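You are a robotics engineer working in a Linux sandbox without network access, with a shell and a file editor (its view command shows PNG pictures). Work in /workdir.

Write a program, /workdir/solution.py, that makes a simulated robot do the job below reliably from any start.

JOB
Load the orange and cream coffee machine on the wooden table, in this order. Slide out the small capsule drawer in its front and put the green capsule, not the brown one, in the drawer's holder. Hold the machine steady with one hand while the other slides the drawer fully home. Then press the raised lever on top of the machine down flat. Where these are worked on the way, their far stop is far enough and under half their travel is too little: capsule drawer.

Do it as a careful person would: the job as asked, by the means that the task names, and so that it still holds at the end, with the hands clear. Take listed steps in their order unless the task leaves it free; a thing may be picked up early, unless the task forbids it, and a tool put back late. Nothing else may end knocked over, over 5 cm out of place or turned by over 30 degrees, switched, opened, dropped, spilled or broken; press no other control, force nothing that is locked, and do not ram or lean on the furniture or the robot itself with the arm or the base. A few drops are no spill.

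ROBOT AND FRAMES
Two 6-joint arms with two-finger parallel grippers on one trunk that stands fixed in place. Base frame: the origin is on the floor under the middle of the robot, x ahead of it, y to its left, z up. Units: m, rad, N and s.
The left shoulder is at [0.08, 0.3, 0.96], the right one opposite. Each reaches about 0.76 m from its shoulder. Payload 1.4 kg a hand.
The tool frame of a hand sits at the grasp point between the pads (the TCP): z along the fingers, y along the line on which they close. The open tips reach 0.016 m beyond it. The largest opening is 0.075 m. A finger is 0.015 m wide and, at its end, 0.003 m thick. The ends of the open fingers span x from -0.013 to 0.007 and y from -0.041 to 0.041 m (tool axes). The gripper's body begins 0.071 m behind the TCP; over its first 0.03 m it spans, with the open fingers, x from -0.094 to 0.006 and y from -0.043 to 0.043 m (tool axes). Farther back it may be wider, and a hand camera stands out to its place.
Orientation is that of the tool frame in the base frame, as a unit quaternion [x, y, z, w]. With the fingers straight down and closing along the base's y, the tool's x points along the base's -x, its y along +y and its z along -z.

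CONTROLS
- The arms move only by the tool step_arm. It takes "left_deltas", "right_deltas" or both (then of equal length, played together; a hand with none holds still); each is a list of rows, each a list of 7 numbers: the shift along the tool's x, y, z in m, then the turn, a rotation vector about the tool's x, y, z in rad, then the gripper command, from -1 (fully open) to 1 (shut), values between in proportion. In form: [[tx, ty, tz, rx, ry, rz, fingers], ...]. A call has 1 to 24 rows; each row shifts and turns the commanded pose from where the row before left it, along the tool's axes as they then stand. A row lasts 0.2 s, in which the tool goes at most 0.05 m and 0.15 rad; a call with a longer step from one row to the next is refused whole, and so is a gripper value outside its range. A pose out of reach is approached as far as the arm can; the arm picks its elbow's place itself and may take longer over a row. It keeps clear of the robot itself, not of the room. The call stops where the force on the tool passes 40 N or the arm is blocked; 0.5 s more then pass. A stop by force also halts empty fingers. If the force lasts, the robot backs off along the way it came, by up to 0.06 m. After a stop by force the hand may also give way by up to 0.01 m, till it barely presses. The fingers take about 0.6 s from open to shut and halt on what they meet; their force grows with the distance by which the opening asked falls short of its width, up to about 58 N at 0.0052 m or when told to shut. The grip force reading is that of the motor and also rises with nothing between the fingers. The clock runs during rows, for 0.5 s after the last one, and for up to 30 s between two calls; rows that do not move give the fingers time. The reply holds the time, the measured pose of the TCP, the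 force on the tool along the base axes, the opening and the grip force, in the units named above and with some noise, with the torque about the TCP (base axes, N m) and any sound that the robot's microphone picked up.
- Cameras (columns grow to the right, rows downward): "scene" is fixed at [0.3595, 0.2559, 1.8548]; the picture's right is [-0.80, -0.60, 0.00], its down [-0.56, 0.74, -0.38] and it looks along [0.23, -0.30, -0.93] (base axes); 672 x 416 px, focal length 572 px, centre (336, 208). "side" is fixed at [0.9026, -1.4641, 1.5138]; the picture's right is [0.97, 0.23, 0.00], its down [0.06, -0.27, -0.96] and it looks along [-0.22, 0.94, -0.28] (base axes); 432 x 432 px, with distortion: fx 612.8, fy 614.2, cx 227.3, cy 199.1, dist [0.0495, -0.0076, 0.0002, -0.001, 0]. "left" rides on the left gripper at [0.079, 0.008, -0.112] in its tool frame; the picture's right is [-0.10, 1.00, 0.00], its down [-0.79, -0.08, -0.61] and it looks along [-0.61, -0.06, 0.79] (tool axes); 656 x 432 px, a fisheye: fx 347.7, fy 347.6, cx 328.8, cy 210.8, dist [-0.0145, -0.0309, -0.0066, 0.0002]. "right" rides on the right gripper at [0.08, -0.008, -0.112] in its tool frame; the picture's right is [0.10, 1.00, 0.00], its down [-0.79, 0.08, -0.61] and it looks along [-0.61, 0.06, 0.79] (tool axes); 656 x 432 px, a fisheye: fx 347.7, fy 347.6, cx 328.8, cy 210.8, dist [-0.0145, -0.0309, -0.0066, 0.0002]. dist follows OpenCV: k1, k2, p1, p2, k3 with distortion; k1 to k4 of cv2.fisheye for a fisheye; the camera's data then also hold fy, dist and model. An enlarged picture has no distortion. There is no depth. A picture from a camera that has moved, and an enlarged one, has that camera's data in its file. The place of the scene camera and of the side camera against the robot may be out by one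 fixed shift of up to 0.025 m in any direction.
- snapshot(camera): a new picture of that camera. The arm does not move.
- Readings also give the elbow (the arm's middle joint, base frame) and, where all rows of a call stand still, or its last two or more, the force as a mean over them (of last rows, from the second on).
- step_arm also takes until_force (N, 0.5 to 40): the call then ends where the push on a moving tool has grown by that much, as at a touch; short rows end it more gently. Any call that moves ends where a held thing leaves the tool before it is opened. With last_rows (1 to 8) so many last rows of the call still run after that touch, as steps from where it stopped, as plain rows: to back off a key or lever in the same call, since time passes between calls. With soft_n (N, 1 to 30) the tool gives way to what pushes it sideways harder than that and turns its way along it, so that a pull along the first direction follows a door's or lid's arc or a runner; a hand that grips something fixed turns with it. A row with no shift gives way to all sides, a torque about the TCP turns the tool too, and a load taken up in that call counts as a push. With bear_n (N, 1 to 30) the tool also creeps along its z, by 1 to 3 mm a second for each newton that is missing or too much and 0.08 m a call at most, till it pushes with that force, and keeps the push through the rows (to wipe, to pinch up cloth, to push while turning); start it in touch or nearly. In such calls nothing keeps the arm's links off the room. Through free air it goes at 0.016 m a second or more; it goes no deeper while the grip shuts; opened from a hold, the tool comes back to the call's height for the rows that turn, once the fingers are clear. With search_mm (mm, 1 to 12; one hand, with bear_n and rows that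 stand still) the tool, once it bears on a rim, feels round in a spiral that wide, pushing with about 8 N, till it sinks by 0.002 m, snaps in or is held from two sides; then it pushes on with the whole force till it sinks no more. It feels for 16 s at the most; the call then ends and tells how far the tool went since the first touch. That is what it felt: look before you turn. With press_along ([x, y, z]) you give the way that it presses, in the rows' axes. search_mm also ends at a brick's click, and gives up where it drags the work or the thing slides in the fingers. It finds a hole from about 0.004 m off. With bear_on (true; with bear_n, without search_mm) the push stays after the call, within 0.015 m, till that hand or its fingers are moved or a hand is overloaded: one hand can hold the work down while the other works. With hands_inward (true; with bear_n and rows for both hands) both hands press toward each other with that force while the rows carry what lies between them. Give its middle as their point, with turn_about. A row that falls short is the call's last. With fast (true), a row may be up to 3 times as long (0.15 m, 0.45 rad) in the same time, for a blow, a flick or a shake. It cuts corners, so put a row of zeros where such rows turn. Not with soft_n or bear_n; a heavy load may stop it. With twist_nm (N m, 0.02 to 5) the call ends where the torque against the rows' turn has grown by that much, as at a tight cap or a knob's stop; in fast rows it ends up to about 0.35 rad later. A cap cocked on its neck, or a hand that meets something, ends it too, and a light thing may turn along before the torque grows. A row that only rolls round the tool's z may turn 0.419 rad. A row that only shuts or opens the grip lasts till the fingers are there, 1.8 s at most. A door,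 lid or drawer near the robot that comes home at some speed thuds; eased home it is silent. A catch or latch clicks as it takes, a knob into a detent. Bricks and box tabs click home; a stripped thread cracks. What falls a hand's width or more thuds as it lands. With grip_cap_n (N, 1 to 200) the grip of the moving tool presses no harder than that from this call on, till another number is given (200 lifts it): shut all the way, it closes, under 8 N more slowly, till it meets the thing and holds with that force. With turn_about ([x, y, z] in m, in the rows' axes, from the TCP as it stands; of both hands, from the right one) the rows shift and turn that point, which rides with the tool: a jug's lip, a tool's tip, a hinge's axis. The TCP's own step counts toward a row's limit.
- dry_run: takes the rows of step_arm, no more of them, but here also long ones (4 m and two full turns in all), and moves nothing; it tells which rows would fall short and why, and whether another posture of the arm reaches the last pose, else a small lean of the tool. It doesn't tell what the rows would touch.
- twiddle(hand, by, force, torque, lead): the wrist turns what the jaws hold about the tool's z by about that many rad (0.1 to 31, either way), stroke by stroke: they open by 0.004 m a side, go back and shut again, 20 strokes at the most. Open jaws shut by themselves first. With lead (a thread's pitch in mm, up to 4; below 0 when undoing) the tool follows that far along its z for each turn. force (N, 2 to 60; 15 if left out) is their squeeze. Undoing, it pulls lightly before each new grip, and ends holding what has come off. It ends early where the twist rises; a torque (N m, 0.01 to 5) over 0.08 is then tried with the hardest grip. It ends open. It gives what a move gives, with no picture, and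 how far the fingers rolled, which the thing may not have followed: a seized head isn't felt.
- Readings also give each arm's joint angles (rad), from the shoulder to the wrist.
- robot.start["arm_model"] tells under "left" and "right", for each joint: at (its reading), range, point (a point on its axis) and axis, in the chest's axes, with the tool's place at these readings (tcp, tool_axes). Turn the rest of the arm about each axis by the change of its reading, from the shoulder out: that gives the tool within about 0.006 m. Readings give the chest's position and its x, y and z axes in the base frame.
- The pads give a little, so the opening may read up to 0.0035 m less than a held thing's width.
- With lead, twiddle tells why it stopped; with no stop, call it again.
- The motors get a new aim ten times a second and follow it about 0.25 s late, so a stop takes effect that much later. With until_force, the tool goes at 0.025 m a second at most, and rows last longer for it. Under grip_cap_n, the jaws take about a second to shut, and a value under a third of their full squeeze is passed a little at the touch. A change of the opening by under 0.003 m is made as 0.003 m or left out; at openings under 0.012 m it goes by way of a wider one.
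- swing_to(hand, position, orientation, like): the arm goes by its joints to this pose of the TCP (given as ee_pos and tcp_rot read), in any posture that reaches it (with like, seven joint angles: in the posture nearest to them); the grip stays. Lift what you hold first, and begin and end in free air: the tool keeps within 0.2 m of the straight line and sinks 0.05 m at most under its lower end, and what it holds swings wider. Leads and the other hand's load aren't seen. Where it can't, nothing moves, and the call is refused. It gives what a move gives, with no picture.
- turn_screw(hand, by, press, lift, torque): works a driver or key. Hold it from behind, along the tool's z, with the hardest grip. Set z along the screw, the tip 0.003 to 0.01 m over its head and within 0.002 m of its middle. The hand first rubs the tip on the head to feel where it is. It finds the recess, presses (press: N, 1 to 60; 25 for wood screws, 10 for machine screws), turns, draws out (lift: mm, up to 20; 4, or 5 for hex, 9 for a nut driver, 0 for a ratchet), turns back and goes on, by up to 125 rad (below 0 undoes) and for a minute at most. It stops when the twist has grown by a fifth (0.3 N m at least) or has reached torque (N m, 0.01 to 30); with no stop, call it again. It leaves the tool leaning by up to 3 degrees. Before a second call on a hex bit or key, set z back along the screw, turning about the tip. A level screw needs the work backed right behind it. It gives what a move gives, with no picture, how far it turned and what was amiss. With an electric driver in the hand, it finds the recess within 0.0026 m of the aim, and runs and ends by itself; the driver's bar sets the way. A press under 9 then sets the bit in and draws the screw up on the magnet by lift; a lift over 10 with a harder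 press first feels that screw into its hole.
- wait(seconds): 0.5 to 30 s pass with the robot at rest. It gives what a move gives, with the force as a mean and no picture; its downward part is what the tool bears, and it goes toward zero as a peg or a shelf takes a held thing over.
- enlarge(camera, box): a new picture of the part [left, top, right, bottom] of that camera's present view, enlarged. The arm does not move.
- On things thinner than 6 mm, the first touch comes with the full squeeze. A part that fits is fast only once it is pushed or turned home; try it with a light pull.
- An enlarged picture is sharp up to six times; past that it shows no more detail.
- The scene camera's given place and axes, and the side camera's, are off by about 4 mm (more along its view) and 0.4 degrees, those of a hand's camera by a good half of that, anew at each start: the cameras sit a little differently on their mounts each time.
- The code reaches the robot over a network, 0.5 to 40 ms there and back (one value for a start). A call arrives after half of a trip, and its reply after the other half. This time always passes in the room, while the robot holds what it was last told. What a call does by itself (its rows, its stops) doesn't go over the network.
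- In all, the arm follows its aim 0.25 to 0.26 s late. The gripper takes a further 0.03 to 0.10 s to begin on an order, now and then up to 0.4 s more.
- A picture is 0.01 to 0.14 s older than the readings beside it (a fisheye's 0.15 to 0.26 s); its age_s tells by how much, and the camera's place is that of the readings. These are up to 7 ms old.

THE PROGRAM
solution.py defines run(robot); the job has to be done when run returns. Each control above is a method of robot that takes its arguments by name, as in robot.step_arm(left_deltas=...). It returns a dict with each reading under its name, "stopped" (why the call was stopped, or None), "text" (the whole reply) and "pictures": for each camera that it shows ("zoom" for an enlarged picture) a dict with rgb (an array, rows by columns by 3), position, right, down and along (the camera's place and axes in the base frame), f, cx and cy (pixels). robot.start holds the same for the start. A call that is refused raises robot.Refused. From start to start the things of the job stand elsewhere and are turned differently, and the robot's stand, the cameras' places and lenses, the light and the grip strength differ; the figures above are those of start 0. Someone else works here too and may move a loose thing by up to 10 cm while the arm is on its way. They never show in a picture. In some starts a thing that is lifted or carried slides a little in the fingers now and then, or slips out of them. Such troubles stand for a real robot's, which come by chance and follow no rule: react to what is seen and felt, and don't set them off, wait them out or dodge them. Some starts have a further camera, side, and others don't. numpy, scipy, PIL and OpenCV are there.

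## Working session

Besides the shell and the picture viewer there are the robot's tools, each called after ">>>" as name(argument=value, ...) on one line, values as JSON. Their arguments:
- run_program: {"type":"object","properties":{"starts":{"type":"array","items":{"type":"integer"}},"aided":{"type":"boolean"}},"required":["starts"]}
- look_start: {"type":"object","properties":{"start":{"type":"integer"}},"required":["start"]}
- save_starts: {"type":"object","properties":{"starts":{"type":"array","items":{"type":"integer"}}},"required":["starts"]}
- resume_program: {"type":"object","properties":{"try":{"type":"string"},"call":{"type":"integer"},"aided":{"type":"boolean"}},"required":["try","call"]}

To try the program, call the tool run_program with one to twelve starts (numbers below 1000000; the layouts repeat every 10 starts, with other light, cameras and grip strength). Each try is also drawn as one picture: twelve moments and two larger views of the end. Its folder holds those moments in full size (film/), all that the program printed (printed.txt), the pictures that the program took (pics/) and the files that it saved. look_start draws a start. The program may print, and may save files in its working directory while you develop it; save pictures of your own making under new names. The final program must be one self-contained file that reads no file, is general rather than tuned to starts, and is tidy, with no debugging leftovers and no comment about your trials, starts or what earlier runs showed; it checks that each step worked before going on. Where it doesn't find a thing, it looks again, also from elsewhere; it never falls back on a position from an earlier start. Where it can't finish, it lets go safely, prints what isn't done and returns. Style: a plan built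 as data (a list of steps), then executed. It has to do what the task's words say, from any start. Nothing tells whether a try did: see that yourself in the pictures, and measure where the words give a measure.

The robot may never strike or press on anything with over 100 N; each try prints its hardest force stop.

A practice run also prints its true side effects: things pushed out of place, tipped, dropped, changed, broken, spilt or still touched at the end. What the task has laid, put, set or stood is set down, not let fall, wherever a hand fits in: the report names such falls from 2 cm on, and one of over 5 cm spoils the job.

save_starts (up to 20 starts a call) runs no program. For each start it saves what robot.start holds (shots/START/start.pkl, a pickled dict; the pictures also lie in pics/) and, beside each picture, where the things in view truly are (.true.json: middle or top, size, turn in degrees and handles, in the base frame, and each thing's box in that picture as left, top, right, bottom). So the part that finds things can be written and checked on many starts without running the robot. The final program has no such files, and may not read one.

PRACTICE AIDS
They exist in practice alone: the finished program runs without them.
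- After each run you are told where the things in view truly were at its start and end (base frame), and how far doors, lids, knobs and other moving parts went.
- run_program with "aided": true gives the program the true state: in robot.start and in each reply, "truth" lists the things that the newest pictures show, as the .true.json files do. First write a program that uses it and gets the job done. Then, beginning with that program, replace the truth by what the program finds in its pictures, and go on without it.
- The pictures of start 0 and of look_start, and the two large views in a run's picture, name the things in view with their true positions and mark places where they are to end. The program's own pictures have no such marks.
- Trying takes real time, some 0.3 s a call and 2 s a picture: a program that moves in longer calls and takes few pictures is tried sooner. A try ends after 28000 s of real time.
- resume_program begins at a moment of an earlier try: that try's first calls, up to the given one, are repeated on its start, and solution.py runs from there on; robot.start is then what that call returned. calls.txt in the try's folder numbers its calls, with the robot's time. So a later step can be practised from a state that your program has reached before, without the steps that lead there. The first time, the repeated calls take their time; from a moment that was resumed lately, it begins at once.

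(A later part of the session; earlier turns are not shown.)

>>> run_program(starts=[802,810,821,833,844,855,866,877,888,899,922,937])

```text
start 802: the program ran to its end; ended at 250 s after 163 calls; force stops 0; side effects: none; picture: runs/041_start802/film.png
truly, at the start (base frame, m): capsule drawer middle [0.488, 0.03, 0.924], slid to 0.0001 (shut 0.0, open 0.072); coffee capsule middle [0.355, -0.065, 0.764], turned -158.0 degrees; capsule holder top [0.511, 0.03, 0.924], turned -90.0 degrees; capsule coffee machine middle [0.602, 0.03, 0.871], turned -90.0 degrees; piercing lever middle [0.575, 0.03, 1.079], turned to 54.4 degrees (shut 0.0, open 55.0); coffee capsule middle [0.35, -0.24, 0.764], turned -180.0 degrees; crumb of crust middle [0.325, 0.24, 0.752], turned 180.0 degrees; napkin middle [0.327, 0.387, 0.751], its own corners [[0.47, 0.525, 0.751], [0.21, 0.532, 0.753], [0.195, 0.266, 0.751], [0.455, 0.259, 0.752]], 100% lying open; crumb of crust middle [0.3, 0.224, 0.752], turned -113.0 degrees; crumb of crust middle [0.278, 0.244, 0.753], turned -46.0 degrees; mandarin middle [0.558, 0.27, 0.779], turned 180.0 degrees; crumb of crust middle [0.255, 0.228, 0.751], turned 22.0 degrees; fruit bowl middle [0.6, 0.27, 0.779], turned -180.0 degrees; mandarin middle [0.613, 0.242, 0.778], turned 180.0 degrees; mandarin middle [0.622, 0.299, 0.779], turned -179.0 degrees; short coffee button middle [0.51, 0.069, 0.995], slid to -0.0 (shut 0.0, open 0.002)
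truly, at the end (base frame, m): capsule drawer middle [0.488, 0.03, 0.924], slid to 0.0 (shut 0.0, open 0.072); coffee capsule middle [0.509, 0.029, 0.939], turned 148.0 degrees; capsule holder top [0.511, 0.03, 0.924], turned -90.0 degrees; capsule coffee machine middle [0.602, 0.03, 0.871], turned -90.0 degrees; piercing lever middle [0.535, 0.03, 1.002], turned to 0.0 degrees (shut 0.0, open 55.0); napkin middle [0.327, 0.387, 0.751], its own corners [[0.47, 0.525, 0.751], [0.21, 0.532, 0.753], [0.195, 0.266, 0.751], [0.455, 0.259, 0.752]], 100% lying open; coffee capsule middle [0.35, -0.24, 0.764], turned -180.0 degrees; crumb of crust middle [0.278, 0.244, 0.753], turned -46.0 degrees; crumb of crust middle [0.325, 0.24, 0.752], turned 180.0 degrees; crumb of crust middle [0.3, 0.224, 0.752], turned -113.0 degrees; crumb of crust middle [0.255, 0.228, 0.751], turned 22.0 degrees; mandarin middle [0.558, 0.27, 0.779], turned 180.0 degrees; short coffee button middle [0.509, 0.069, 0.995], slid to -0.0 (shut 0.0, open 0.002); baguette middle [0.6, 0.48, 0.776], turned 180.0 degrees; fruit bowl middle [0.6, 0.27, 0.779], turned -180.0 degrees; mandarin middle [0.622, 0.299, 0.779], turned -179.0 degrees
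truly, parts that move: capsule drawer slides from 0 (shut) to 72 (open) mm: 0.1 at the start, 0 to 69 on the way, 0 at the end; piercing lever turns from 0 (shut) to 55 (open) degrees: 54.4 at the start, 0 to 54.4 on the way, 0 at the end; short coffee button slides from 0 (shut) to 2 (open) mm: -0 at the start, -0 to -0 on the way, -0 at the end; long coffee button slides from 0 (shut) to 2 (open) mm: -0 at the start, -0 to -0 on the way, -0 at the end
Done: the capsule is in, the drawer is home and the lever is flat.

start 810: the program ran to its end; ended at 239 s after 149 calls; force stops 0; side effects: none; picture: runs/041_start810/film.png
truly, at the start (base frame, m): capsule drawer middle [0.576, 0.042, 0.924], slid to 0.0 (shut 0.0, open 0.072); coffee capsule middle [0.506, -0.181, 0.764], turned -28.0 degrees; capsule holder top [0.599, 0.037, 0.924], turned -103.0 degrees; capsule coffee machine middle [0.687, 0.017, 0.871], turned -103.0 degrees; piercing lever middle [0.66, 0.023, 1.079], turned to 54.3 degrees (shut 0.0, open 55.0); crumb of crust middle [0.428, 0.244, 0.753], turned -46.0 degrees; crumb of crust middle [0.405, 0.228, 0.751], turned 22.0 degrees; crumb of crust middle [0.45, 0.224, 0.752], turned -113.0 degrees; crumb of crust middle [0.475, 0.24, 0.752], turned 180.0 degrees; coffee capsule middle [0.5, -0.24, 0.764], turned -180.0 degrees; napkin middle [0.477, 0.387, 0.751], its own corners [[0.62, 0.525, 0.751], [0.36, 0.532, 0.753], [0.345, 0.266, 0.751], [0.605, 0.259, 0.752]], 100% lying open; short coffee button middle [0.606, 0.075, 0.995], slid to -0.0 (shut 0.0, open 0.002); mandarin middle [0.708, 0.27, 0.779], turned 180.0 degrees; fruit bowl middle [0.75, 0.27, 0.779], turned -180.0 degrees; long coffee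 button middle [0.588, -0.001, 0.995], slid to -0.0 (shut 0.0, open 0.002); mandarin middle [0.763, 0.242, 0.778], turned 180.0 degrees
truly, at the end (base frame, m): capsule drawer middle [0.576, 0.042, 0.924], slid to 0.0 (shut 0.0, open 0.072); coffee capsule middle [0.598, 0.037, 0.939], turned 19.0 degrees; capsule holder top [0.599, 0.036, 0.924], turned -103.0 degrees; capsule coffee machine middle [0.687, 0.016, 0.871], turned -103.0 degrees; piercing lever middle [0.621, 0.031, 1.003], turned to 0.7 degrees (shut 0.0, open 55.0); napkin middle [0.477, 0.387, 0.751], its own corners [[0.62, 0.525, 0.751], [0.36, 0.532, 0.753], [0.345, 0.266, 0.751], [0.605, 0.259, 0.752]], 100% lying open; crumb of crust middle [0.428, 0.244, 0.753], turned -46.0 degrees; crumb of crust middle [0.405, 0.228, 0.751], turned 22.0 degrees; coffee capsule middle [0.5, -0.24, 0.764], turned -180.0 degrees; short coffee button middle [0.605, 0.075, 0.995], slid to -0.0 (shut 0.0, open 0.002)
truly, parts that move: capsule drawer slides from 0 (shut) to 72 (open) mm: 0 at the start, 0 to 67.6 on the way, 0 at the end; piercing lever turns from 0 (shut) to 55 (open) degrees: 54.3 at the start, 0.7 to 54.4 on the way, 0.7 at the end; short coffee button slides from 0 (shut) to 2 (open) mm: -0 at the start, -0 to -0 on the way, -0 at the end; long coffee button slides from 0 (shut) to 2 (open) mm: -0 at the start, -0 to -0 on the way, -0 at the end
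Done: the capsule is in, the drawer is home and the lever is flat.

start 821: the program ran to its end; ended at 236 s after 153 calls; force stops 0; side effects: none; picture: runs/041_start821/film.png
truly, at the start (base frame, m): capsule drawer middle [0.56, -0.018, 0.924], slid to 0.0001 (shut 0.0, open 0.072); coffee capsule middle [0.419, -0.075, 0.764], turned -150.0 degrees; capsule holder top [0.582, -0.009, 0.924], turned -69.0 degrees; capsule coffee machine middle [0.667, 0.023, 0.871], turned -69.0 degrees; piercing lever middle [0.641, 0.013, 1.079], turned to 54.3 degrees (shut 0.0, open 55.0); coffee capsule middle [0.4, -0.24, 0.764], turned -180.0 degrees; crumb of crust middle [0.375, 0.24, 0.752], turned 180.0 degrees; napkin middle [0.377, 0.387, 0.751], its own corners [[0.52, 0.525, 0.751], [0.26, 0.532, 0.753], [0.245, 0.266, 0.751], [0.505, 0.259, 0.752]], 100% lying open; crumb of crust middle [0.328, 0.244, 0.753], turned -46.0 degrees; crumb of crust middle [0.35, 0.224, 0.752], turned -113.0 degrees; crumb of crust middle [0.305, 0.228, 0.751], turned 22.0 degrees; mandarin middle [0.608, 0.27, 0.779], turned 180.0 degrees; fruit bowl middle [0.65, 0.27, 0.779], turned -180.0 degrees; mandarin middle [0.663, 0.242, 0.778], turned 180.0 degrees; mandarin middle [0.672, 0.299, 0.779], turned -179.0 degrees; baguette middle [0.65, 0.48, 0.776], turned 180.0 degrees
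truly, at the end (base frame, m): capsule drawer middle [0.56, -0.018, 0.924], slid to 0.0 (shut 0.0, open 0.072); coffee capsule middle [0.578, -0.01, 0.939], turned -161.0 degrees; capsule holder top [0.582, -0.009, 0.924], turned -69.0 degrees; capsule coffee machine middle [0.667, 0.023, 0.871], turned -69.0 degrees; piercing lever middle [0.604, -0.001, 1.003], turned to 0.7 degrees (shut 0.0, open 55.0); napkin middle [0.377, 0.387, 0.751], its own corners [[0.52, 0.525, 0.751], [0.26, 0.532, 0.753], [0.245, 0.266, 0.751], [0.505, 0.259, 0.752]], 100% lying open; crumb of crust middle [0.328, 0.244, 0.753], turned -46.0 degrees; crumb of crust middle [0.375, 0.24, 0.752], turned 180.0 degrees; crumb of crust middle [0.305, 0.228, 0.751], turned 22.0 degrees; crumb of crust middle [0.35, 0.224, 0.752], turned -113.0 degrees; coffee capsule middle [0.4, -0.24, 0.764], turned -180.0 degrees; mandarin middle [0.608, 0.27, 0.779], turned 180.0 degrees; fruit bowl middle [0.65, 0.27, 0.779], turned -180.0 degrees; baguette middle [0.65, 0.48, 0.776], turned 180.0 degrees; mandarin middle [0.672, 0.299, 0.779], turned -179.0 degrees; mandarin middle [0.663, 0.242, 0.778], turned 180.0 degrees
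truly, parts that move: capsule drawer slides from 0 (shut) to 72 (open) mm: 0.1 at the start, 0 to 70.3 on the way, 0 at the end; piercing lever turns from 0 (shut) to 55 (open) degrees: 54.3 at the start, 0.7 to 54.4 on the way, 0.7 at the end; long coffee button slides from 0 (shut) to 2 (open) mm: -0 at the start, -0 to -0 on the way, -0 at the end; short coffee button slides from 0 (shut) to 2 (open) mm: -0 at the start, -0 to -0 on the way, -0 at the end; radio tuning knob turns from 0 (shut) to 270 (open) degrees: 0 at the start, 0 to 0 on the way, 0 at the end; radio volume knob turns from 0 (shut) to 270 (open) degrees: 0 at the start, 0 to 0 on the way, 0 at the end
Done: the capsule is in, the drawer is home and the lever is flat.

start 833: the program ran to its end; ended at 340 s after 214 calls; force stops 0; side effects: none; picture: runs/041_start833/film.png
truly, at the start (base frame, m): capsule drawer middle [0.59, -0.011, 0.924], slid to 0.0001 (shut 0.0, open 0.072); coffee capsule middle [0.447, 0.048, 0.764], turned -90.0 degrees; capsule holder top [0.613, -0.013, 0.924], turned -95.0 degrees; capsule coffee machine middle [0.704, -0.021, 0.871], turned -95.0 degrees; piercing lever middle [0.676, -0.019, 1.079], turned to 54.3 degrees (shut 0.0, open 55.0); coffee capsule middle [0.396, -0.028, 0.764], turned 135.0 degrees; long coffee button middle [0.608, -0.052, 0.995], slid to -0.0 (shut 0.0, open 0.002); tea towel middle [0.572, -0.573, 1.037], its own corners [[0.661, -0.478, 0.911], [0.473, -0.657, 0.913], [0.491, -0.667, 0.918], [0.67, -0.483, 0.921]], 6% lying open; short coffee button middle [0.615, 0.026, 0.995], slid to -0.0 (shut 0.0, open 0.002); capsule coffee machine plug middle [0.807, -0.31, 0.771], turned 134.0 degrees
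truly, at the end (base frame, m): capsule drawer middle [0.59, -0.011, 0.924], slid to 0.0 (shut 0.0, open 0.072); coffee capsule middle [0.611, -0.013, 0.939], turned -143.0 degrees; capsule holder top [0.613, -0.014, 0.924], turned -95.0 degrees; capsule coffee machine middle [0.703, -0.022, 0.871], turned -95.0 degrees; piercing lever middle [0.637, -0.016, 1.002], turned to -0.0 degrees (shut 0.0, open 55.0); tea towel middle [0.572, -0.573, 1.037], its own corners [[0.661, -0.478, 0.911], [0.473, -0.657, 0.913], [0.491, -0.667, 0.918], [0.67, -0.483, 0.921]], 6% lying open; coffee capsule middle [0.396, -0.028, 0.764], turned 135.0 degrees
truly, parts that move: capsule drawer slides from 0 (shut) to 72 (open) mm: 0.1 at the start, 0 to 70.5 on the way, 0 at the end; piercing lever turns from 0 (shut) to 55 (open) degrees: 54.3 at the start, -0 to 54.5 on the way, -0 at the end; long coffee button slides from 0 (shut) to 2 (open) mm: -0 at the start, -0 to -0 on the way, -0 at the end; short coffee button slides from 0 (shut) to 2 (open) mm: -0 at the start, -0 to -0 on the way, -0 at the end; radio tuning knob turns from 0 (shut) to 270 (open) degrees: 0 at the start, 0 to 0 on the way, 0 at the end
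Could not pick up the green capsule: there is no room to take the capsule.
Done: the capsule is in, the drawer is home and the lever is flat.

start 844: the program ran to its end; ended at 241 s after 152 calls; force stops 0; side effects: none; picture: runs/041_start844/film.png
truly, at the start (base frame, m): capsule drawer middle [0.521, -0.111, 0.924], slid to 0.0001 (shut 0.0, open 0.072); coffee capsule middle [0.397, -0.132, 0.764], turned -99.0 degrees; capsule holder top [0.539, -0.097, 0.924], turned -52.0 degrees; capsule coffee machine middle [0.611, -0.041, 0.871], turned -52.0 degrees; piercing lever middle [0.589, -0.058, 1.079], turned to 54.3 degrees (shut 0.0, open 55.0); coffee capsule middle [0.4, -0.24, 0.764], turned -180.0 degrees; crumb of crust middle [0.375, 0.24, 0.752], turned 180.0 degrees; crumb of crust middle [0.328, 0.244, 0.753], turned -46.0 degrees; crumb of crust middle [0.35, 0.224, 0.752], turned -113.0 degrees; napkin middle [0.377, 0.387, 0.751], its own corners [[0.52, 0.525, 0.751], [0.26, 0.532, 0.753], [0.245, 0.266, 0.751], [0.505, 0.259, 0.752]], 100% lying open; crumb of crust middle [0.305, 0.228, 0.751], turned 22.0 degrees; mandarin middle [0.608, 0.27, 0.779], turned 180.0 degrees; long coffee button middle [0.562, -0.128, 0.995], slid to -0.0 (shut 0.0, open 0.002); fruit bowl middle [0.65, 0.27, 0.779], turned -180.0 degrees; short coffee button middle [0.514, -0.067, 0.995], slid to -0.0 (shut 0.0, open 0.002); mandarin middle [0.663, 0.242, 0.778], turned 180.0 degrees
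truly, at the end (base frame, m): capsule drawer middle [0.521, -0.111, 0.924], slid to 0.0 (shut 0.0, open 0.072); coffee capsule middle [0.535, -0.098, 0.939], turned -26.0 degrees; capsule holder top [0.539, -0.097, 0.924], turned -52.0 degrees; capsule coffee machine middle [0.611, -0.041, 0.871], turned -52.0 degrees; piercing lever middle [0.558, -0.082, 1.003], turned to 0.5 degrees (shut 0.0, open 55.0); napkin middle [0.377, 0.387, 0.751], its own corners [[0.52, 0.525, 0.751], [0.26, 0.532, 0.753], [0.245, 0.266, 0.751], [0.505, 0.259, 0.752]], 100% lying open; coffee capsule middle [0.4, -0.24, 0.764], turned -180.0 degrees; crumb of crust middle [0.328, 0.244, 0.753], turned -46.0 degrees; crumb of crust middle [0.305, 0.228, 0.751], turned 22.0 degrees; crumb of crust middle [0.375, 0.24, 0.752], turned 180.0 degrees; crumb of crust middle [0.35, 0.224, 0.752], turned -113.0 degrees; long coffee button middle [0.562, -0.129, 0.995], slid to -0.0 (shut 0.0, open 0.002); short coffee button middle [0.514, -0.067, 0.995], slid to -0.0 (shut 0.0, open 0.002); mandarin middle [0.608, 0.27, 0.779], turned 180.0 degrees; baguette middle [0.65, 0.48, 0.776], turned 180.0 degrees; fruit bowl middle [0.65, 0.27, 0.779], turned -180.0 degrees
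truly, parts that move: capsule drawer slides from 0 (shut) to 72 (open) mm: 0.1 at the start, 0 to 71.6 on the way, 0 at the end; piercing lever turns from 0 (shut) to 55 (open) degrees: 54.3 at the start, 0.5 to 54.4 on the way, 0.5 at the end; long coffee button slides from 0 (shut) to 2 (open) mm: -0 at the start, -0 to -0 on the way, -0 at the end; short coffee button slides from 0 (shut) to 2 (open) mm: -0 at the start, -0 to -0 on the way, -0 at the end
Done: the capsule is in, the drawer is home and the lever is flat.

start 855: the program ran to its end; ended at 242 s after 156 calls; force stops 0; side effects: none; picture: runs/041_start855/film.png
truly, at the start (base frame, m): capsule drawer middle [0.537, 0.102, 0.924], slid to 0.0001 (shut 0.0, open 0.072); coffee capsule middle [0.385, -0.022, 0.764], turned -61.0 degrees; capsule holder top [0.56, 0.105, 0.924], turned -83.0 degrees; capsule coffee machine middle [0.65, 0.116, 0.871], turned -83.0 degrees; piercing lever middle [0.623, 0.113, 1.079], turned to 54.4 degrees (shut 0.0, open 55.0); crumb of crust middle [0.375, 0.34, 0.752], turned 180.0 degrees; crumb of crust middle [0.35, 0.324, 0.752], turned -113.0 degrees; crumb of crust middle [0.328, 0.344, 0.753], turned -46.0 degrees; crumb of crust middle [0.305, 0.328, 0.751], turned 22.0 degrees; coffee capsule middle [0.4, -0.14, 0.764], turned -180.0 degrees; napkin middle [0.377, 0.487, 0.751], its own corners [[0.52, 0.625, 0.751], [0.26, 0.632, 0.753], [0.245, 0.366, 0.751], [0.505, 0.359, 0.752]], 100% lying open; short coffee button middle [0.553, 0.143, 0.995], slid to -0.0 (shut 0.0, open 0.002); mandarin middle [0.608, 0.37, 0.779], turned 180.0 degrees; fruit bowl middle [0.65, 0.37, 0.779], turned -180.0 degrees; mandarin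 middle [0.663, 0.342, 0.778], turned 180.0 degrees; long coffee button middle [0.563, 0.066, 0.995], slid to -0.0 (shut 0.0, open 0.002)
truly, at the end (base frame, m): capsule drawer middle [0.537, 0.102, 0.924], slid to 0.0 (shut 0.0, open 0.072); coffee capsule middle [0.557, 0.105, 0.939], turned -10.0 degrees; capsule holder top [0.56, 0.105, 0.924], turned -83.0 degrees; capsule coffee machine middle [0.65, 0.116, 0.871], turned -83.0 degrees; piercing lever middle [0.583, 0.108, 1.003], turned to 0.3 degrees (shut 0.0, open 55.0); crumb of crust middle [0.328, 0.344, 0.753], turned -46.0 degrees; crumb of crust middle [0.305, 0.328, 0.751], turned 22.0 degrees; crumb of crust middle [0.35, 0.324, 0.752], turned -113.0 degrees; crumb of crust middle [0.375, 0.34, 0.752], turned 180.0 degrees; napkin middle [0.377, 0.487, 0.751], its own corners [[0.52, 0.625, 0.751], [0.26, 0.632, 0.753], [0.245, 0.366, 0.751], [0.505, 0.359, 0.752]], 100% lying open; short coffee button middle [0.553, 0.143, 0.995], slid to -0.0 (shut 0.0, open 0.002); coffee capsule middle [0.4, -0.14, 0.764], turned -180.0 degrees; mandarin middle [0.608, 0.37, 0.779], turned 180.0 degrees; long coffee button middle [0.563, 0.066, 0.995], slid to -0.0 (shut 0.0, open 0.002); fruit bowl middle [0.65, 0.37, 0.779], turned -180.0 degrees; mandarin middle [0.663, 0.342, 0.778], turned 180.0 degrees
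truly, parts that move: capsule drawer slides from 0 (shut) to 72 (open) mm: 0.1 at the start, 0 to 72 on the way, 0 at the end; piercing lever turns from 0 (shut) to 55 (open) degrees: 54.4 at the start, 0.3 to 54.4 on the way, 0.3 at the end; short coffee button slides from 0 (shut) to 2 (open) mm: -0 at the start, -0 to -0 on the way, -0 at the end; long coffee button slides from 0 (shut) to 2 (open) mm: -0 at the start, -0 to -0 on the way, -0 at the end
Done: the capsule is in, the drawer is home and the lever is flat.

start 866: the program ran to its end; ended at 242 s after 151 calls; force stops 0; side effects: none; picture: runs/041_start866/film.png
truly, at the start (base frame, m): capsule drawer middle [0.528, -0.011, 0.924], slid to 0.0001 (shut 0.0, open 0.072); coffee capsule middle [0.459, -0.163, 0.764], turned -139.0 degrees; capsule holder top [0.551, -0.003, 0.924], turned -72.0 degrees; capsule coffee machine middle [0.637, 0.025, 0.871], turned -72.0 degrees; piercing lever middle [0.611, 0.016, 1.079], turned to 54.3 degrees (shut 0.0, open 55.0); coffee capsule middle [0.45, -0.24, 0.764], turned -180.0 degrees; crumb of crust middle [0.378, 0.244, 0.753], turned -46.0 degrees; crumb of crust middle [0.425, 0.24, 0.752], turned 180.0 degrees; crumb of crust middle [0.4, 0.224, 0.752], turned -113.0 degrees; crumb of crust middle [0.355, 0.228, 0.751], turned 22.0 degrees; napkin middle [0.427, 0.387, 0.751], its own corners [[0.57, 0.525, 0.751], [0.31, 0.532, 0.753], [0.295, 0.266, 0.751], [0.555, 0.259, 0.752]], 100% lying open; mandarin middle [0.658, 0.27, 0.779], turned 180.0 degrees; short coffee button middle [0.537, 0.033, 0.995], slid to -0.0 (shut 0.0, open 0.002); fruit bowl middle [0.7, 0.27, 0.779], turned -180.0 degrees; long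 coffee button middle [0.561, -0.041, 0.995], slid to -0.0 (shut 0.0, open 0.002); mandarin middle [0.713, 0.242, 0.778], turned 180.0 degrees
truly, at the end (base frame, m): capsule drawer middle [0.528, -0.011, 0.924], slid to 0.0 (shut 0.0, open 0.072); coffee capsule middle [0.551, -0.003, 0.939], turned -169.0 degrees; capsule holder top [0.551, -0.003, 0.924], turned -72.0 degrees; capsule coffee machine middle [0.637, 0.025, 0.871], turned -72.0 degrees; piercing lever middle [0.573, 0.004, 1.003], turned to 0.3 degrees (shut 0.0, open 55.0); napkin middle [0.427, 0.387, 0.751], its own corners [[0.57, 0.525, 0.751], [0.31, 0.532, 0.753], [0.295, 0.266, 0.751], [0.555, 0.259, 0.752]], 100% lying open; crumb of crust middle [0.378, 0.244, 0.753], turned -46.0 degrees; coffee capsule middle [0.45, -0.24, 0.764], turned -180.0 degrees; crumb of crust middle [0.355, 0.228, 0.751], turned 22.0 degrees; crumb of crust middle [0.4, 0.224, 0.752], turned -113.0 degrees; crumb of crust middle [0.425, 0.24, 0.752], turned 180.0 degrees; long coffee button middle [0.561, -0.041, 0.995], slid to -0.0 (shut 0.0, open 0.002); short coffee button middle [0.537, 0.033, 0.995], slid to -0.0 (shut 0.0, open 0.002); mandarin middle [0.658, 0.27, 0.779], turned 180.0 degrees
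truly, parts that move: capsule drawer slides from 0 (shut) to 72 (open) mm: 0.1 at the start, 0 to 68.6 on the way, 0 at the end; piercing lever turns from 0 (shut) to 55 (open) degrees: 54.3 at the start, 0.3 to 54.5 on the way, 0.3 at the end; short coffee button slides from 0 (shut) to 2 (open) mm: -0 at the start, -0 to -0 on the way, -0 at the end; long coffee button slides from 0 (shut) to 2 (open) mm: -0 at the start, -0 to -0 on the way, -0 at the end
Done: the capsule is in, the drawer is home and the lever is flat.

start 877: the program ran to its end; ended at 230 s after 151 calls; force stops 0; side effects: none; picture: runs/041_start877/film.png
truly, at the start (base frame, m): capsule drawer middle [0.506, 0.04, 0.924], slid to 0.0 (shut 0.0, open 0.072); coffee capsule middle [0.381, -0.09, 0.764], turned -112.0 degrees; capsule holder top [0.528, 0.032, 0.924], turned -109.0 degrees; capsule coffee machine middle [0.614, 0.003, 0.871], turned -109.0 degrees; piercing lever middle [0.588, 0.012, 1.079], turned to 54.3 degrees (shut 0.0, open 55.0); coffee capsule middle [0.4, -0.24, 0.764], turned -180.0 degrees; crumb of crust middle [0.375, 0.24, 0.752], turned 180.0 degrees; napkin middle [0.377, 0.387, 0.751], its own corners [[0.52, 0.525, 0.751], [0.26, 0.532, 0.753], [0.245, 0.266, 0.751], [0.505, 0.259, 0.752]], 100% lying open; crumb of crust middle [0.328, 0.244, 0.753], turned -46.0 degrees; crumb of crust middle [0.35, 0.224, 0.752], turned -113.0 degrees; crumb of crust middle [0.305, 0.228, 0.751], turned 22.0 degrees; mandarin middle [0.608, 0.27, 0.779], turned 180.0 degrees; fruit bowl middle [0.65, 0.27, 0.779], turned -180.0 degrees; mandarin middle [0.663, 0.242, 0.778], turned 180.0 degrees; short coffee button middle [0.539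, 0.07, 0.995], slid to -0.0 (shut 0.0, open 0.002); mandarin middle [0.672, 0.299, 0.779], turned -179.0 degrees
truly, at the end (base frame, m): capsule drawer middle [0.506, 0.041, 0.924], slid to 0.0 (shut 0.0, open 0.072); coffee capsule middle [0.525, 0.035, 0.939], turned -81.0 degrees; capsule holder top [0.528, 0.033, 0.924], turned -109.0 degrees; capsule coffee machine middle [0.614, 0.004, 0.871], turned -109.0 degrees; piercing lever middle [0.55, 0.025, 1.002], turned to -0.0 degrees (shut 0.0, open 55.0); napkin middle [0.377, 0.387, 0.751], its own corners [[0.52, 0.525, 0.751], [0.26, 0.532, 0.753], [0.245, 0.266, 0.751], [0.505, 0.259, 0.752]], 100% lying open; coffee capsule middle [0.4, -0.24, 0.764], turned -180.0 degrees; crumb of crust middle [0.328, 0.244, 0.753], turned -46.0 degrees; crumb of crust middle [0.375, 0.24, 0.752], turned 180.0 degrees; crumb of crust middle [0.305, 0.228, 0.751], turned 22.0 degrees; crumb of crust middle [0.35, 0.224, 0.752], turned -113.0 degrees; mandarin middle [0.608, 0.27, 0.779], turned 180.0 degrees; short coffee button middle [0.539, 0.07, 0.995], slid to -0.0 (shut 0.0, open 0.002); baguette middle [0.65, 0.48, 0.776], turned 180.0 degrees; fruit bowl middle [0.65, 0.27, 0.779], turned -180.0 degrees; long coffee button middle [0.514, -0.003, 0.995], slid to -0.0 (shut 0.0, open 0.002)
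truly, parts that move: capsule drawer slides from 0 (shut) to 72 (open) mm: 0 at the start, 0 to 71.3 on the way, 0 at the end; piercing lever turns from 0 (shut) to 55 (open) degrees: 54.3 at the start, -0 to 54.5 on the way, -0 at the end; short coffee button slides from 0 (shut) to 2 (open) mm: -0 at the start, -0 to -0 on the way, -0 at the end; long coffee button slides from 0 (shut) to 2 (open) mm: -0 at the start, -0 to -0 on the way, -0 at the end
Done: the capsule is in, the drawer is home and the lever is flat.

start 888: the program ran to its end; ended at 236 s after 150 calls; force stops 0; side effects: none; picture: runs/041_start888/film.png
truly, at the start (base frame, m): capsule drawer middle [0.552, -0.026, 0.924], slid to 0.0001 (shut 0.0, open 0.072); coffee capsule middle [0.404, -0.208, 0.764], turned 95.0 degrees; capsule holder top [0.572, -0.039, 0.924], turned -124.0 degrees; capsule coffee machine middle [0.647, -0.09, 0.871], turned -124.0 degrees; piercing lever middle [0.624, -0.075, 1.079], turned to 54.3 degrees (shut 0.0, open 55.0); coffee capsule middle [0.4, -0.29, 0.764], turned -180.0 degrees; napkin middle [0.377, 0.337, 0.751], its own corners [[0.52, 0.475, 0.751], [0.26, 0.482, 0.753], [0.245, 0.216, 0.751], [0.505, 0.209, 0.752]], 100% lying open; crumb of crust middle [0.375, 0.19, 0.752], turned 180.0 degrees; crumb of crust middle [0.328, 0.194, 0.753], turned -46.0 degrees; crumb of crust middle [0.35, 0.174, 0.752], turned -113.0 degrees; crumb of crust middle [0.305, 0.178, 0.751], turned 22.0 degrees; mandarin middle [0.608, 0.22, 0.779], turned 180.0 degrees; fruit bowl middle [0.65, 0.22, 0.779], turned -180.0 degrees; long coffee button middle [0.548, -0.07, 0.995], slid to -0.0 (shut 0.0, open 0.002); mandarin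 middle [0.672, 0.249, 0.779], turned -179.0 degrees; baguette middle [0.65, 0.43, 0.776], turned 180.0 degrees
truly, at the end (base frame, m): capsule drawer middle [0.552, -0.026, 0.924], slid to 0.0 (shut 0.0, open 0.072); coffee capsule middle [0.573, -0.039, 0.939], turned 116.0 degrees; capsule holder top [0.572, -0.039, 0.924], turned -124.0 degrees; capsule coffee machine middle [0.646, -0.09, 0.871], turned -124.0 degrees; piercing lever middle [0.591, -0.052, 1.003], turned to 0.7 degrees (shut 0.0, open 55.0); napkin middle [0.377, 0.337, 0.751], its own corners [[0.52, 0.475, 0.751], [0.26, 0.482, 0.753], [0.245, 0.216, 0.751], [0.505, 0.209, 0.752]], 100% lying open; coffee capsule middle [0.4, -0.29, 0.764], turned -180.0 degrees; crumb of crust middle [0.328, 0.194, 0.753], turned -46.0 degrees; crumb of crust middle [0.375, 0.19, 0.752], turned 180.0 degrees; crumb of crust middle [0.305, 0.178, 0.751], turned 22.0 degrees; crumb of crust middle [0.35, 0.174, 0.752], turned -113.0 degrees; long coffee button middle [0.548, -0.07, 0.995], slid to -0.0 (shut 0.0, open 0.002); mandarin middle [0.608, 0.22, 0.779], turned 180.0 degrees; baguette middle [0.65, 0.43, 0.776], turned 180.0 degrees; fruit bowl middle [0.65, 0.22, 0.779], turned -180.0 degrees; mandarin middle [0.672, 0.249, 0.779], turned -179.0 degrees
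truly, parts that move: capsule drawer slides from 0 (shut) to 72 (open) mm: 0.1 at the start, 0 to 69 on the way, 0 at the end; piercing lever turns from 0 (shut) to 55 (open) degrees: 54.3 at the start, 0.7 to 54.4 on the way, 0.7 at the end; long coffee button slides from 0 (shut) to 2 (open) mm: -0 at the start, -0 to -0 on the way, -0 at the end; short coffee button slides from 0 (shut) to 2 (open) mm: -0 at the start, -0 to -0 on the way, -0 at the end
Done: the capsule is in, the drawer is home and the lever is flat.

start 899: the program ran to its end; ended at 246 s after 153 calls; force stops 0; side effects: none; picture: runs/041_start899/film.png
truly, at the start (base frame, m): capsule drawer middle [0.517, 0.012, 0.924], slid to 0.0001 (shut 0.0, open 0.072); coffee capsule middle [0.385, -0.064, 0.764], turned -62.0 degrees; capsule holder top [0.54, 0.006, 0.924], turned -105.0 degrees; capsule coffee machine middle [0.627, -0.018, 0.871], turned -105.0 degrees; piercing lever middle [0.6, -0.01, 1.079], turned to 54.3 degrees (shut 0.0, open 55.0); coffee capsule middle [0.4, -0.24, 0.764], turned -180.0 degrees; crumb of crust middle [0.375, 0.24, 0.752], turned 180.0 degrees; napkin middle [0.377, 0.387, 0.751], its own corners [[0.52, 0.525, 0.751], [0.26, 0.532, 0.753], [0.245, 0.266, 0.751], [0.505, 0.259, 0.752]], 100% lying open; crumb of crust middle [0.328, 0.244, 0.753], turned -46.0 degrees; crumb of crust middle [0.35, 0.224, 0.752], turned -113.0 degrees; crumb of crust middle [0.305, 0.228, 0.751], turned 22.0 degrees; mandarin middle [0.608, 0.27, 0.779], turned 180.0 degrees; fruit bowl middle [0.65, 0.27, 0.779], turned -180.0 degrees; mandarin middle [0.663, 0.242, 0.778], turned 180.0 degrees; mandarin middle [0.672, 0.299, 0.779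], turned -179.0 degrees; short coffee button middle [0.548, 0.044, 0.995], slid to -0.0 (shut 0.0, open 0.002)
truly, at the end (base frame, m): capsule drawer middle [0.517, 0.012, 0.924], slid to 0.0 (shut 0.0, open 0.072); coffee capsule middle [0.536, 0.005, 0.939], turned -129.0 degrees; capsule holder top [0.54, 0.006, 0.924], turned -105.0 degrees; capsule coffee machine middle [0.627, -0.018, 0.871], turned -105.0 degrees; piercing lever middle [0.562, 0.0, 1.003], turned to 0.4 degrees (shut 0.0, open 55.0); napkin middle [0.377, 0.387, 0.751], its own corners [[0.52, 0.525, 0.751], [0.26, 0.532, 0.753], [0.245, 0.266, 0.751], [0.505, 0.259, 0.752]], 100% lying open; crumb of crust middle [0.328, 0.244, 0.753], turned -46.0 degrees; coffee capsule middle [0.4, -0.24, 0.764], turned -180.0 degrees; crumb of crust middle [0.375, 0.24, 0.752], turned 180.0 degrees; crumb of crust middle [0.305, 0.228, 0.751], turned 22.0 degrees; crumb of crust middle [0.35, 0.224, 0.752], turned -113.0 degrees; mandarin middle [0.608, 0.27, 0.779], turned 180.0 degrees; long coffee button middle [0.527, -0.031, 0.995], slid to -0.0 (shut 0.0, open 0.002); baguette middle [0.65, 0.48, 0.776], turned 180.0 degrees; short coffee button middle [0.548, 0.044, 0.995], slid to -0.0 (shut 0.0, open 0.002); fruit bowl middle [0.65, 0.27, 0.779], turned -180.0 degrees
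truly, parts that move: capsule drawer slides from 0 (shut) to 72 (open) mm: 0.1 at the start, 0 to 69.3 on the way, 0 at the end; piercing lever turns from 0 (shut) to 55 (open) degrees: 54.3 at the start, 0.4 to 54.4 on the way, 0.4 at the end; short coffee button slides from 0 (shut) to 2 (open) mm: -0 at the start, -0 to -0 on the way, -0 at the end; long coffee button slides from 0 (shut) to 2 (open) mm: -0 at the start, -0 to -0 on the way, -0 at the end
Done: the capsule is in, the drawer is home and the lever is flat.

start 922: the program ran to its end; ended at 238 s after 149 calls; force stops 0; side effects: none; picture: runs/041_start922/film.png
truly, at the start (base frame, m): capsule drawer middle [0.488, 0.03, 0.924], slid to 0.0001 (shut 0.0, open 0.072); coffee capsule middle [0.355, -0.065, 0.764], turned -158.0 degrees; capsule holder top [0.511, 0.03, 0.924], turned -90.0 degrees; capsule coffee machine middle [0.602, 0.03, 0.871], turned -90.0 degrees; piercing lever middle [0.575, 0.03, 1.079], turned to 54.4 degrees (shut 0.0, open 55.0); coffee capsule middle [0.35, -0.24, 0.764], turned -180.0 degrees; crumb of crust middle [0.325, 0.24, 0.752], turned 180.0 degrees; napkin middle [0.327, 0.387, 0.751], its own corners [[0.47, 0.525, 0.751], [0.21, 0.532, 0.753], [0.195, 0.266, 0.751], [0.455, 0.259, 0.752]], 100% lying open; crumb of crust middle [0.3, 0.224, 0.752], turned -113.0 degrees; crumb of crust middle [0.278, 0.244, 0.753], turned -46.0 degrees; mandarin middle [0.558, 0.27, 0.779], turned 180.0 degrees; crumb of crust middle [0.255, 0.228, 0.751], turned 22.0 degrees; fruit bowl middle [0.6, 0.27, 0.779], turned -180.0 degrees; mandarin middle [0.613, 0.242, 0.778], turned 180.0 degrees; mandarin middle [0.622, 0.299, 0.779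], turned -179.0 degrees; short coffee button middle [0.51, 0.069, 0.995], slid to -0.0 (shut 0.0, open 0.002)
truly, at the end (base frame, m): capsule drawer middle [0.488, 0.03, 0.924], slid to 0.0 (shut 0.0, open 0.072); coffee capsule middle [0.507, 0.03, 0.939], turned 149.0 degrees; capsule holder top [0.512, 0.03, 0.924], turned -90.0 degrees; capsule coffee machine middle [0.602, 0.03, 0.871], turned -90.0 degrees; piercing lever middle [0.535, 0.03, 1.002], turned to 0.1 degrees (shut 0.0, open 55.0); napkin middle [0.327, 0.387, 0.751], its own corners [[0.47, 0.525, 0.751], [0.21, 0.532, 0.753], [0.195, 0.266, 0.751], [0.455, 0.259, 0.752]], 100% lying open; coffee capsule middle [0.35, -0.24, 0.764], turned -180.0 degrees; crumb of crust middle [0.278, 0.244, 0.753], turned -46.0 degrees; crumb of crust middle [0.325, 0.24, 0.752], turned 180.0 degrees; crumb of crust middle [0.3, 0.224, 0.752], turned -113.0 degrees; crumb of crust middle [0.255, 0.228, 0.751], turned 22.0 degrees; mandarin middle [0.558, 0.27, 0.779], turned 180.0 degrees; short coffee button middle [0.51, 0.069, 0.995], slid to -0.0 (shut 0.0, open 0.002); baguette middle [0.6, 0.48, 0.776], turned 180.0 degrees; fruit bowl middle [0.6, 0.27, 0.779], turned -180.0 degrees; mandarin middle [0.622, 0.299, 0.779], turned -179.0 degrees
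truly, parts that move: capsule drawer slides from 0 (shut) to 72 (open) mm: 0.1 at the start, 0 to 69.2 on the way, 0 at the end; piercing lever turns from 0 (shut) to 55 (open) degrees: 54.4 at the start, 0.1 to 54.5 on the way, 0.1 at the end; short coffee button slides from 0 (shut) to 2 (open) mm: -0 at the start, -0 to -0 on the way, -0 at the end; long coffee button slides from 0 (shut) to 2 (open) mm: -0 at the start, -0 to -0 on the way, -0 at the end
Done: the capsule is in, the drawer is home and the lever is flat.

start 937: the program ran to its end; ended at 235 s after 151 calls; force stops 0; side effects: none; picture: runs/041_start937/film.png
truly, at the start (base frame, m): capsule drawer middle [0.506, 0.04, 0.924], slid to 0.0 (shut 0.0, open 0.072); coffee capsule middle [0.381, -0.09, 0.764], turned -112.0 degrees; capsule holder top [0.528, 0.032, 0.924], turned -109.0 degrees; capsule coffee machine middle [0.614, 0.003, 0.871], turned -109.0 degrees; piercing lever middle [0.588, 0.012, 1.079], turned to 54.3 degrees (shut 0.0, open 55.0); coffee capsule middle [0.4, -0.24, 0.764], turned -180.0 degrees; crumb of crust middle [0.375, 0.24, 0.752], turned 180.0 degrees; napkin middle [0.377, 0.387, 0.751], its own corners [[0.52, 0.525, 0.751], [0.26, 0.532, 0.753], [0.245, 0.266, 0.751], [0.505, 0.259, 0.752]], 100% lying open; crumb of crust middle [0.328, 0.244, 0.753], turned -46.0 degrees; crumb of crust middle [0.35, 0.224, 0.752], turned -113.0 degrees; crumb of crust middle [0.305, 0.228, 0.751], turned 22.0 degrees; mandarin middle [0.608, 0.27, 0.779], turned 180.0 degrees; fruit bowl middle [0.65, 0.27, 0.779], turned -180.0 degrees; mandarin middle [0.663, 0.242, 0.778], turned 180.0 degrees; short coffee button middle [0.539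, 0.07, 0.995], slid to -0.0 (shut 0.0, open 0.002); mandarin middle [0.672, 0.299, 0.779], turned -179.0 degrees
truly, at the end (base frame, m): capsule drawer middle [0.506, 0.04, 0.924], slid to 0.0 (shut 0.0, open 0.072); coffee capsule middle [0.526, 0.034, 0.939], turned -83.0 degrees; capsule holder top [0.528, 0.032, 0.924], turned -109.0 degrees; capsule coffee machine middle [0.614, 0.003, 0.871], turned -109.0 degrees; piercing lever middle [0.55, 0.025, 1.002], turned to 0.1 degrees (shut 0.0, open 55.0); napkin middle [0.377, 0.387, 0.751], its own corners [[0.52, 0.525, 0.751], [0.26, 0.532, 0.753], [0.245, 0.266, 0.751], [0.505, 0.259, 0.752]], 100% lying open; coffee capsule middle [0.4, -0.24, 0.764], turned -180.0 degrees; crumb of crust middle [0.328, 0.244, 0.753], turned -46.0 degrees; crumb of crust middle [0.375, 0.24, 0.752], turned 180.0 degrees; crumb of crust middle [0.305, 0.228, 0.751], turned 22.0 degrees; crumb of crust middle [0.35, 0.224, 0.752], turned -113.0 degrees; mandarin middle [0.608, 0.27, 0.779], turned 180.0 degrees; short coffee button middle [0.539, 0.07, 0.995], slid to -0.0 (shut 0.0, open 0.002); baguette middle [0.65, 0.48, 0.776], turned 180.0 degrees; long coffee button middle [0.514, -0.004, 0.995], slid to -0.0 (shut 0.0, open 0.002); fruit bowl middle [0.65, 0.27, 0.779], turned -180.0 degrees
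truly, parts that move: capsule drawer slides from 0 (shut) to 72 (open) mm: 0 at the start, 0 to 72 on the way, 0 at the end; piercing lever turns from 0 (shut) to 55 (open) degrees: 54.3 at the start, 0.1 to 54.4 on the way, 0.1 at the end; short coffee button slides from 0 (shut) to 2 (open) mm: -0 at the start, -0 to -0 on the way, -0 at the end; long coffee button slides from 0 (shut) to 2 (open) mm: -0 at the start, -0 to -0 on the way, -0 at the end
Done: the capsule is in, the drawer is home and the lever is flat.
```

```bash
cd /workdir && cmp solution.py final_v3.py && echo same && wc -l solution.py && ls runs/041_start833 && cat runs/041_start833/printed.txt | head -60 && ls runs/041_start833/pics | head -100
```

```text
same
1579 solution.py
calls.txt
film
film.png
pics
printed.txt
solution.py
Could not pick up the green capsule: there is no room to take the capsule.
Done: the capsule is in, the drawer is home and the lever is flat.
000_left.json
000_left.png
000_right.json
000_right.png
000_scene.json
000_scene.png
000_side.json
000_side.png
001_zoom.json
001_zoom.png
002_zoom.json
002_zoom.png
006_zoom.json
006_zoom.png
008_zoom.json
008_zoom.png
013_zoom.json
013_zoom.png
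016_zoom.json
016_zoom.png
025_zoom.json
025_zoom.png
027_zoom.json
027_zoom.png
036_zoom.json
036_zoom.png
041_zoom.json
041_zoom.png
052_zoom.json
052_zoom.png
053_zoom.json
053_zoom.png
054_zoom.json
054_zoom.png
057_zoom.json
057_zoom.png
060_zoom.json
060_zoom.png
063_zoom.json
063_zoom.png
065_zoom.json
065_zoom.png
068_zoom.json
068_zoom.png
070_zoom.json
070_zoom.png
078_zoom.json
078_zoom.png
079_zoom.json
079_zoom.png
080_zoom.json
080_zoom.png
082_zoom.json
082_zoom.png
086_zoom.json
086_zoom.png
091_zoom.json
091_zoom.png
094_zoom.json
094_zoom.png
101_zoom.json
101_zoom.png
103_zoom.json
103_zoom.png
111_zoom.json
111_zoom.png
121_zoom.json
121_zoom.png
122_zoom.json
122_zoom.png
123_zoom.json
123_zoom.png
126_zoom.json
126_zoom.png
129_zoom.json
129_zoom.png
131_zoom.json
131_zoom.png
133_zoom.json
133_zoom.png
139_zoom.json
139_zoom.png
140_zoom.json
140_zoom.png
143_zoom.json
143_zoom.png
144_zoom.json
144_zoom.png
150_zoom.json
150_zoom.png
151_zoom.json
151_zoom.png
162_zoom.json
162_zoom.png
163_zoom.json
163_zoom.png
166_zoom.json
166_zoom.png
171_zoom.json
171_zoom.png
```

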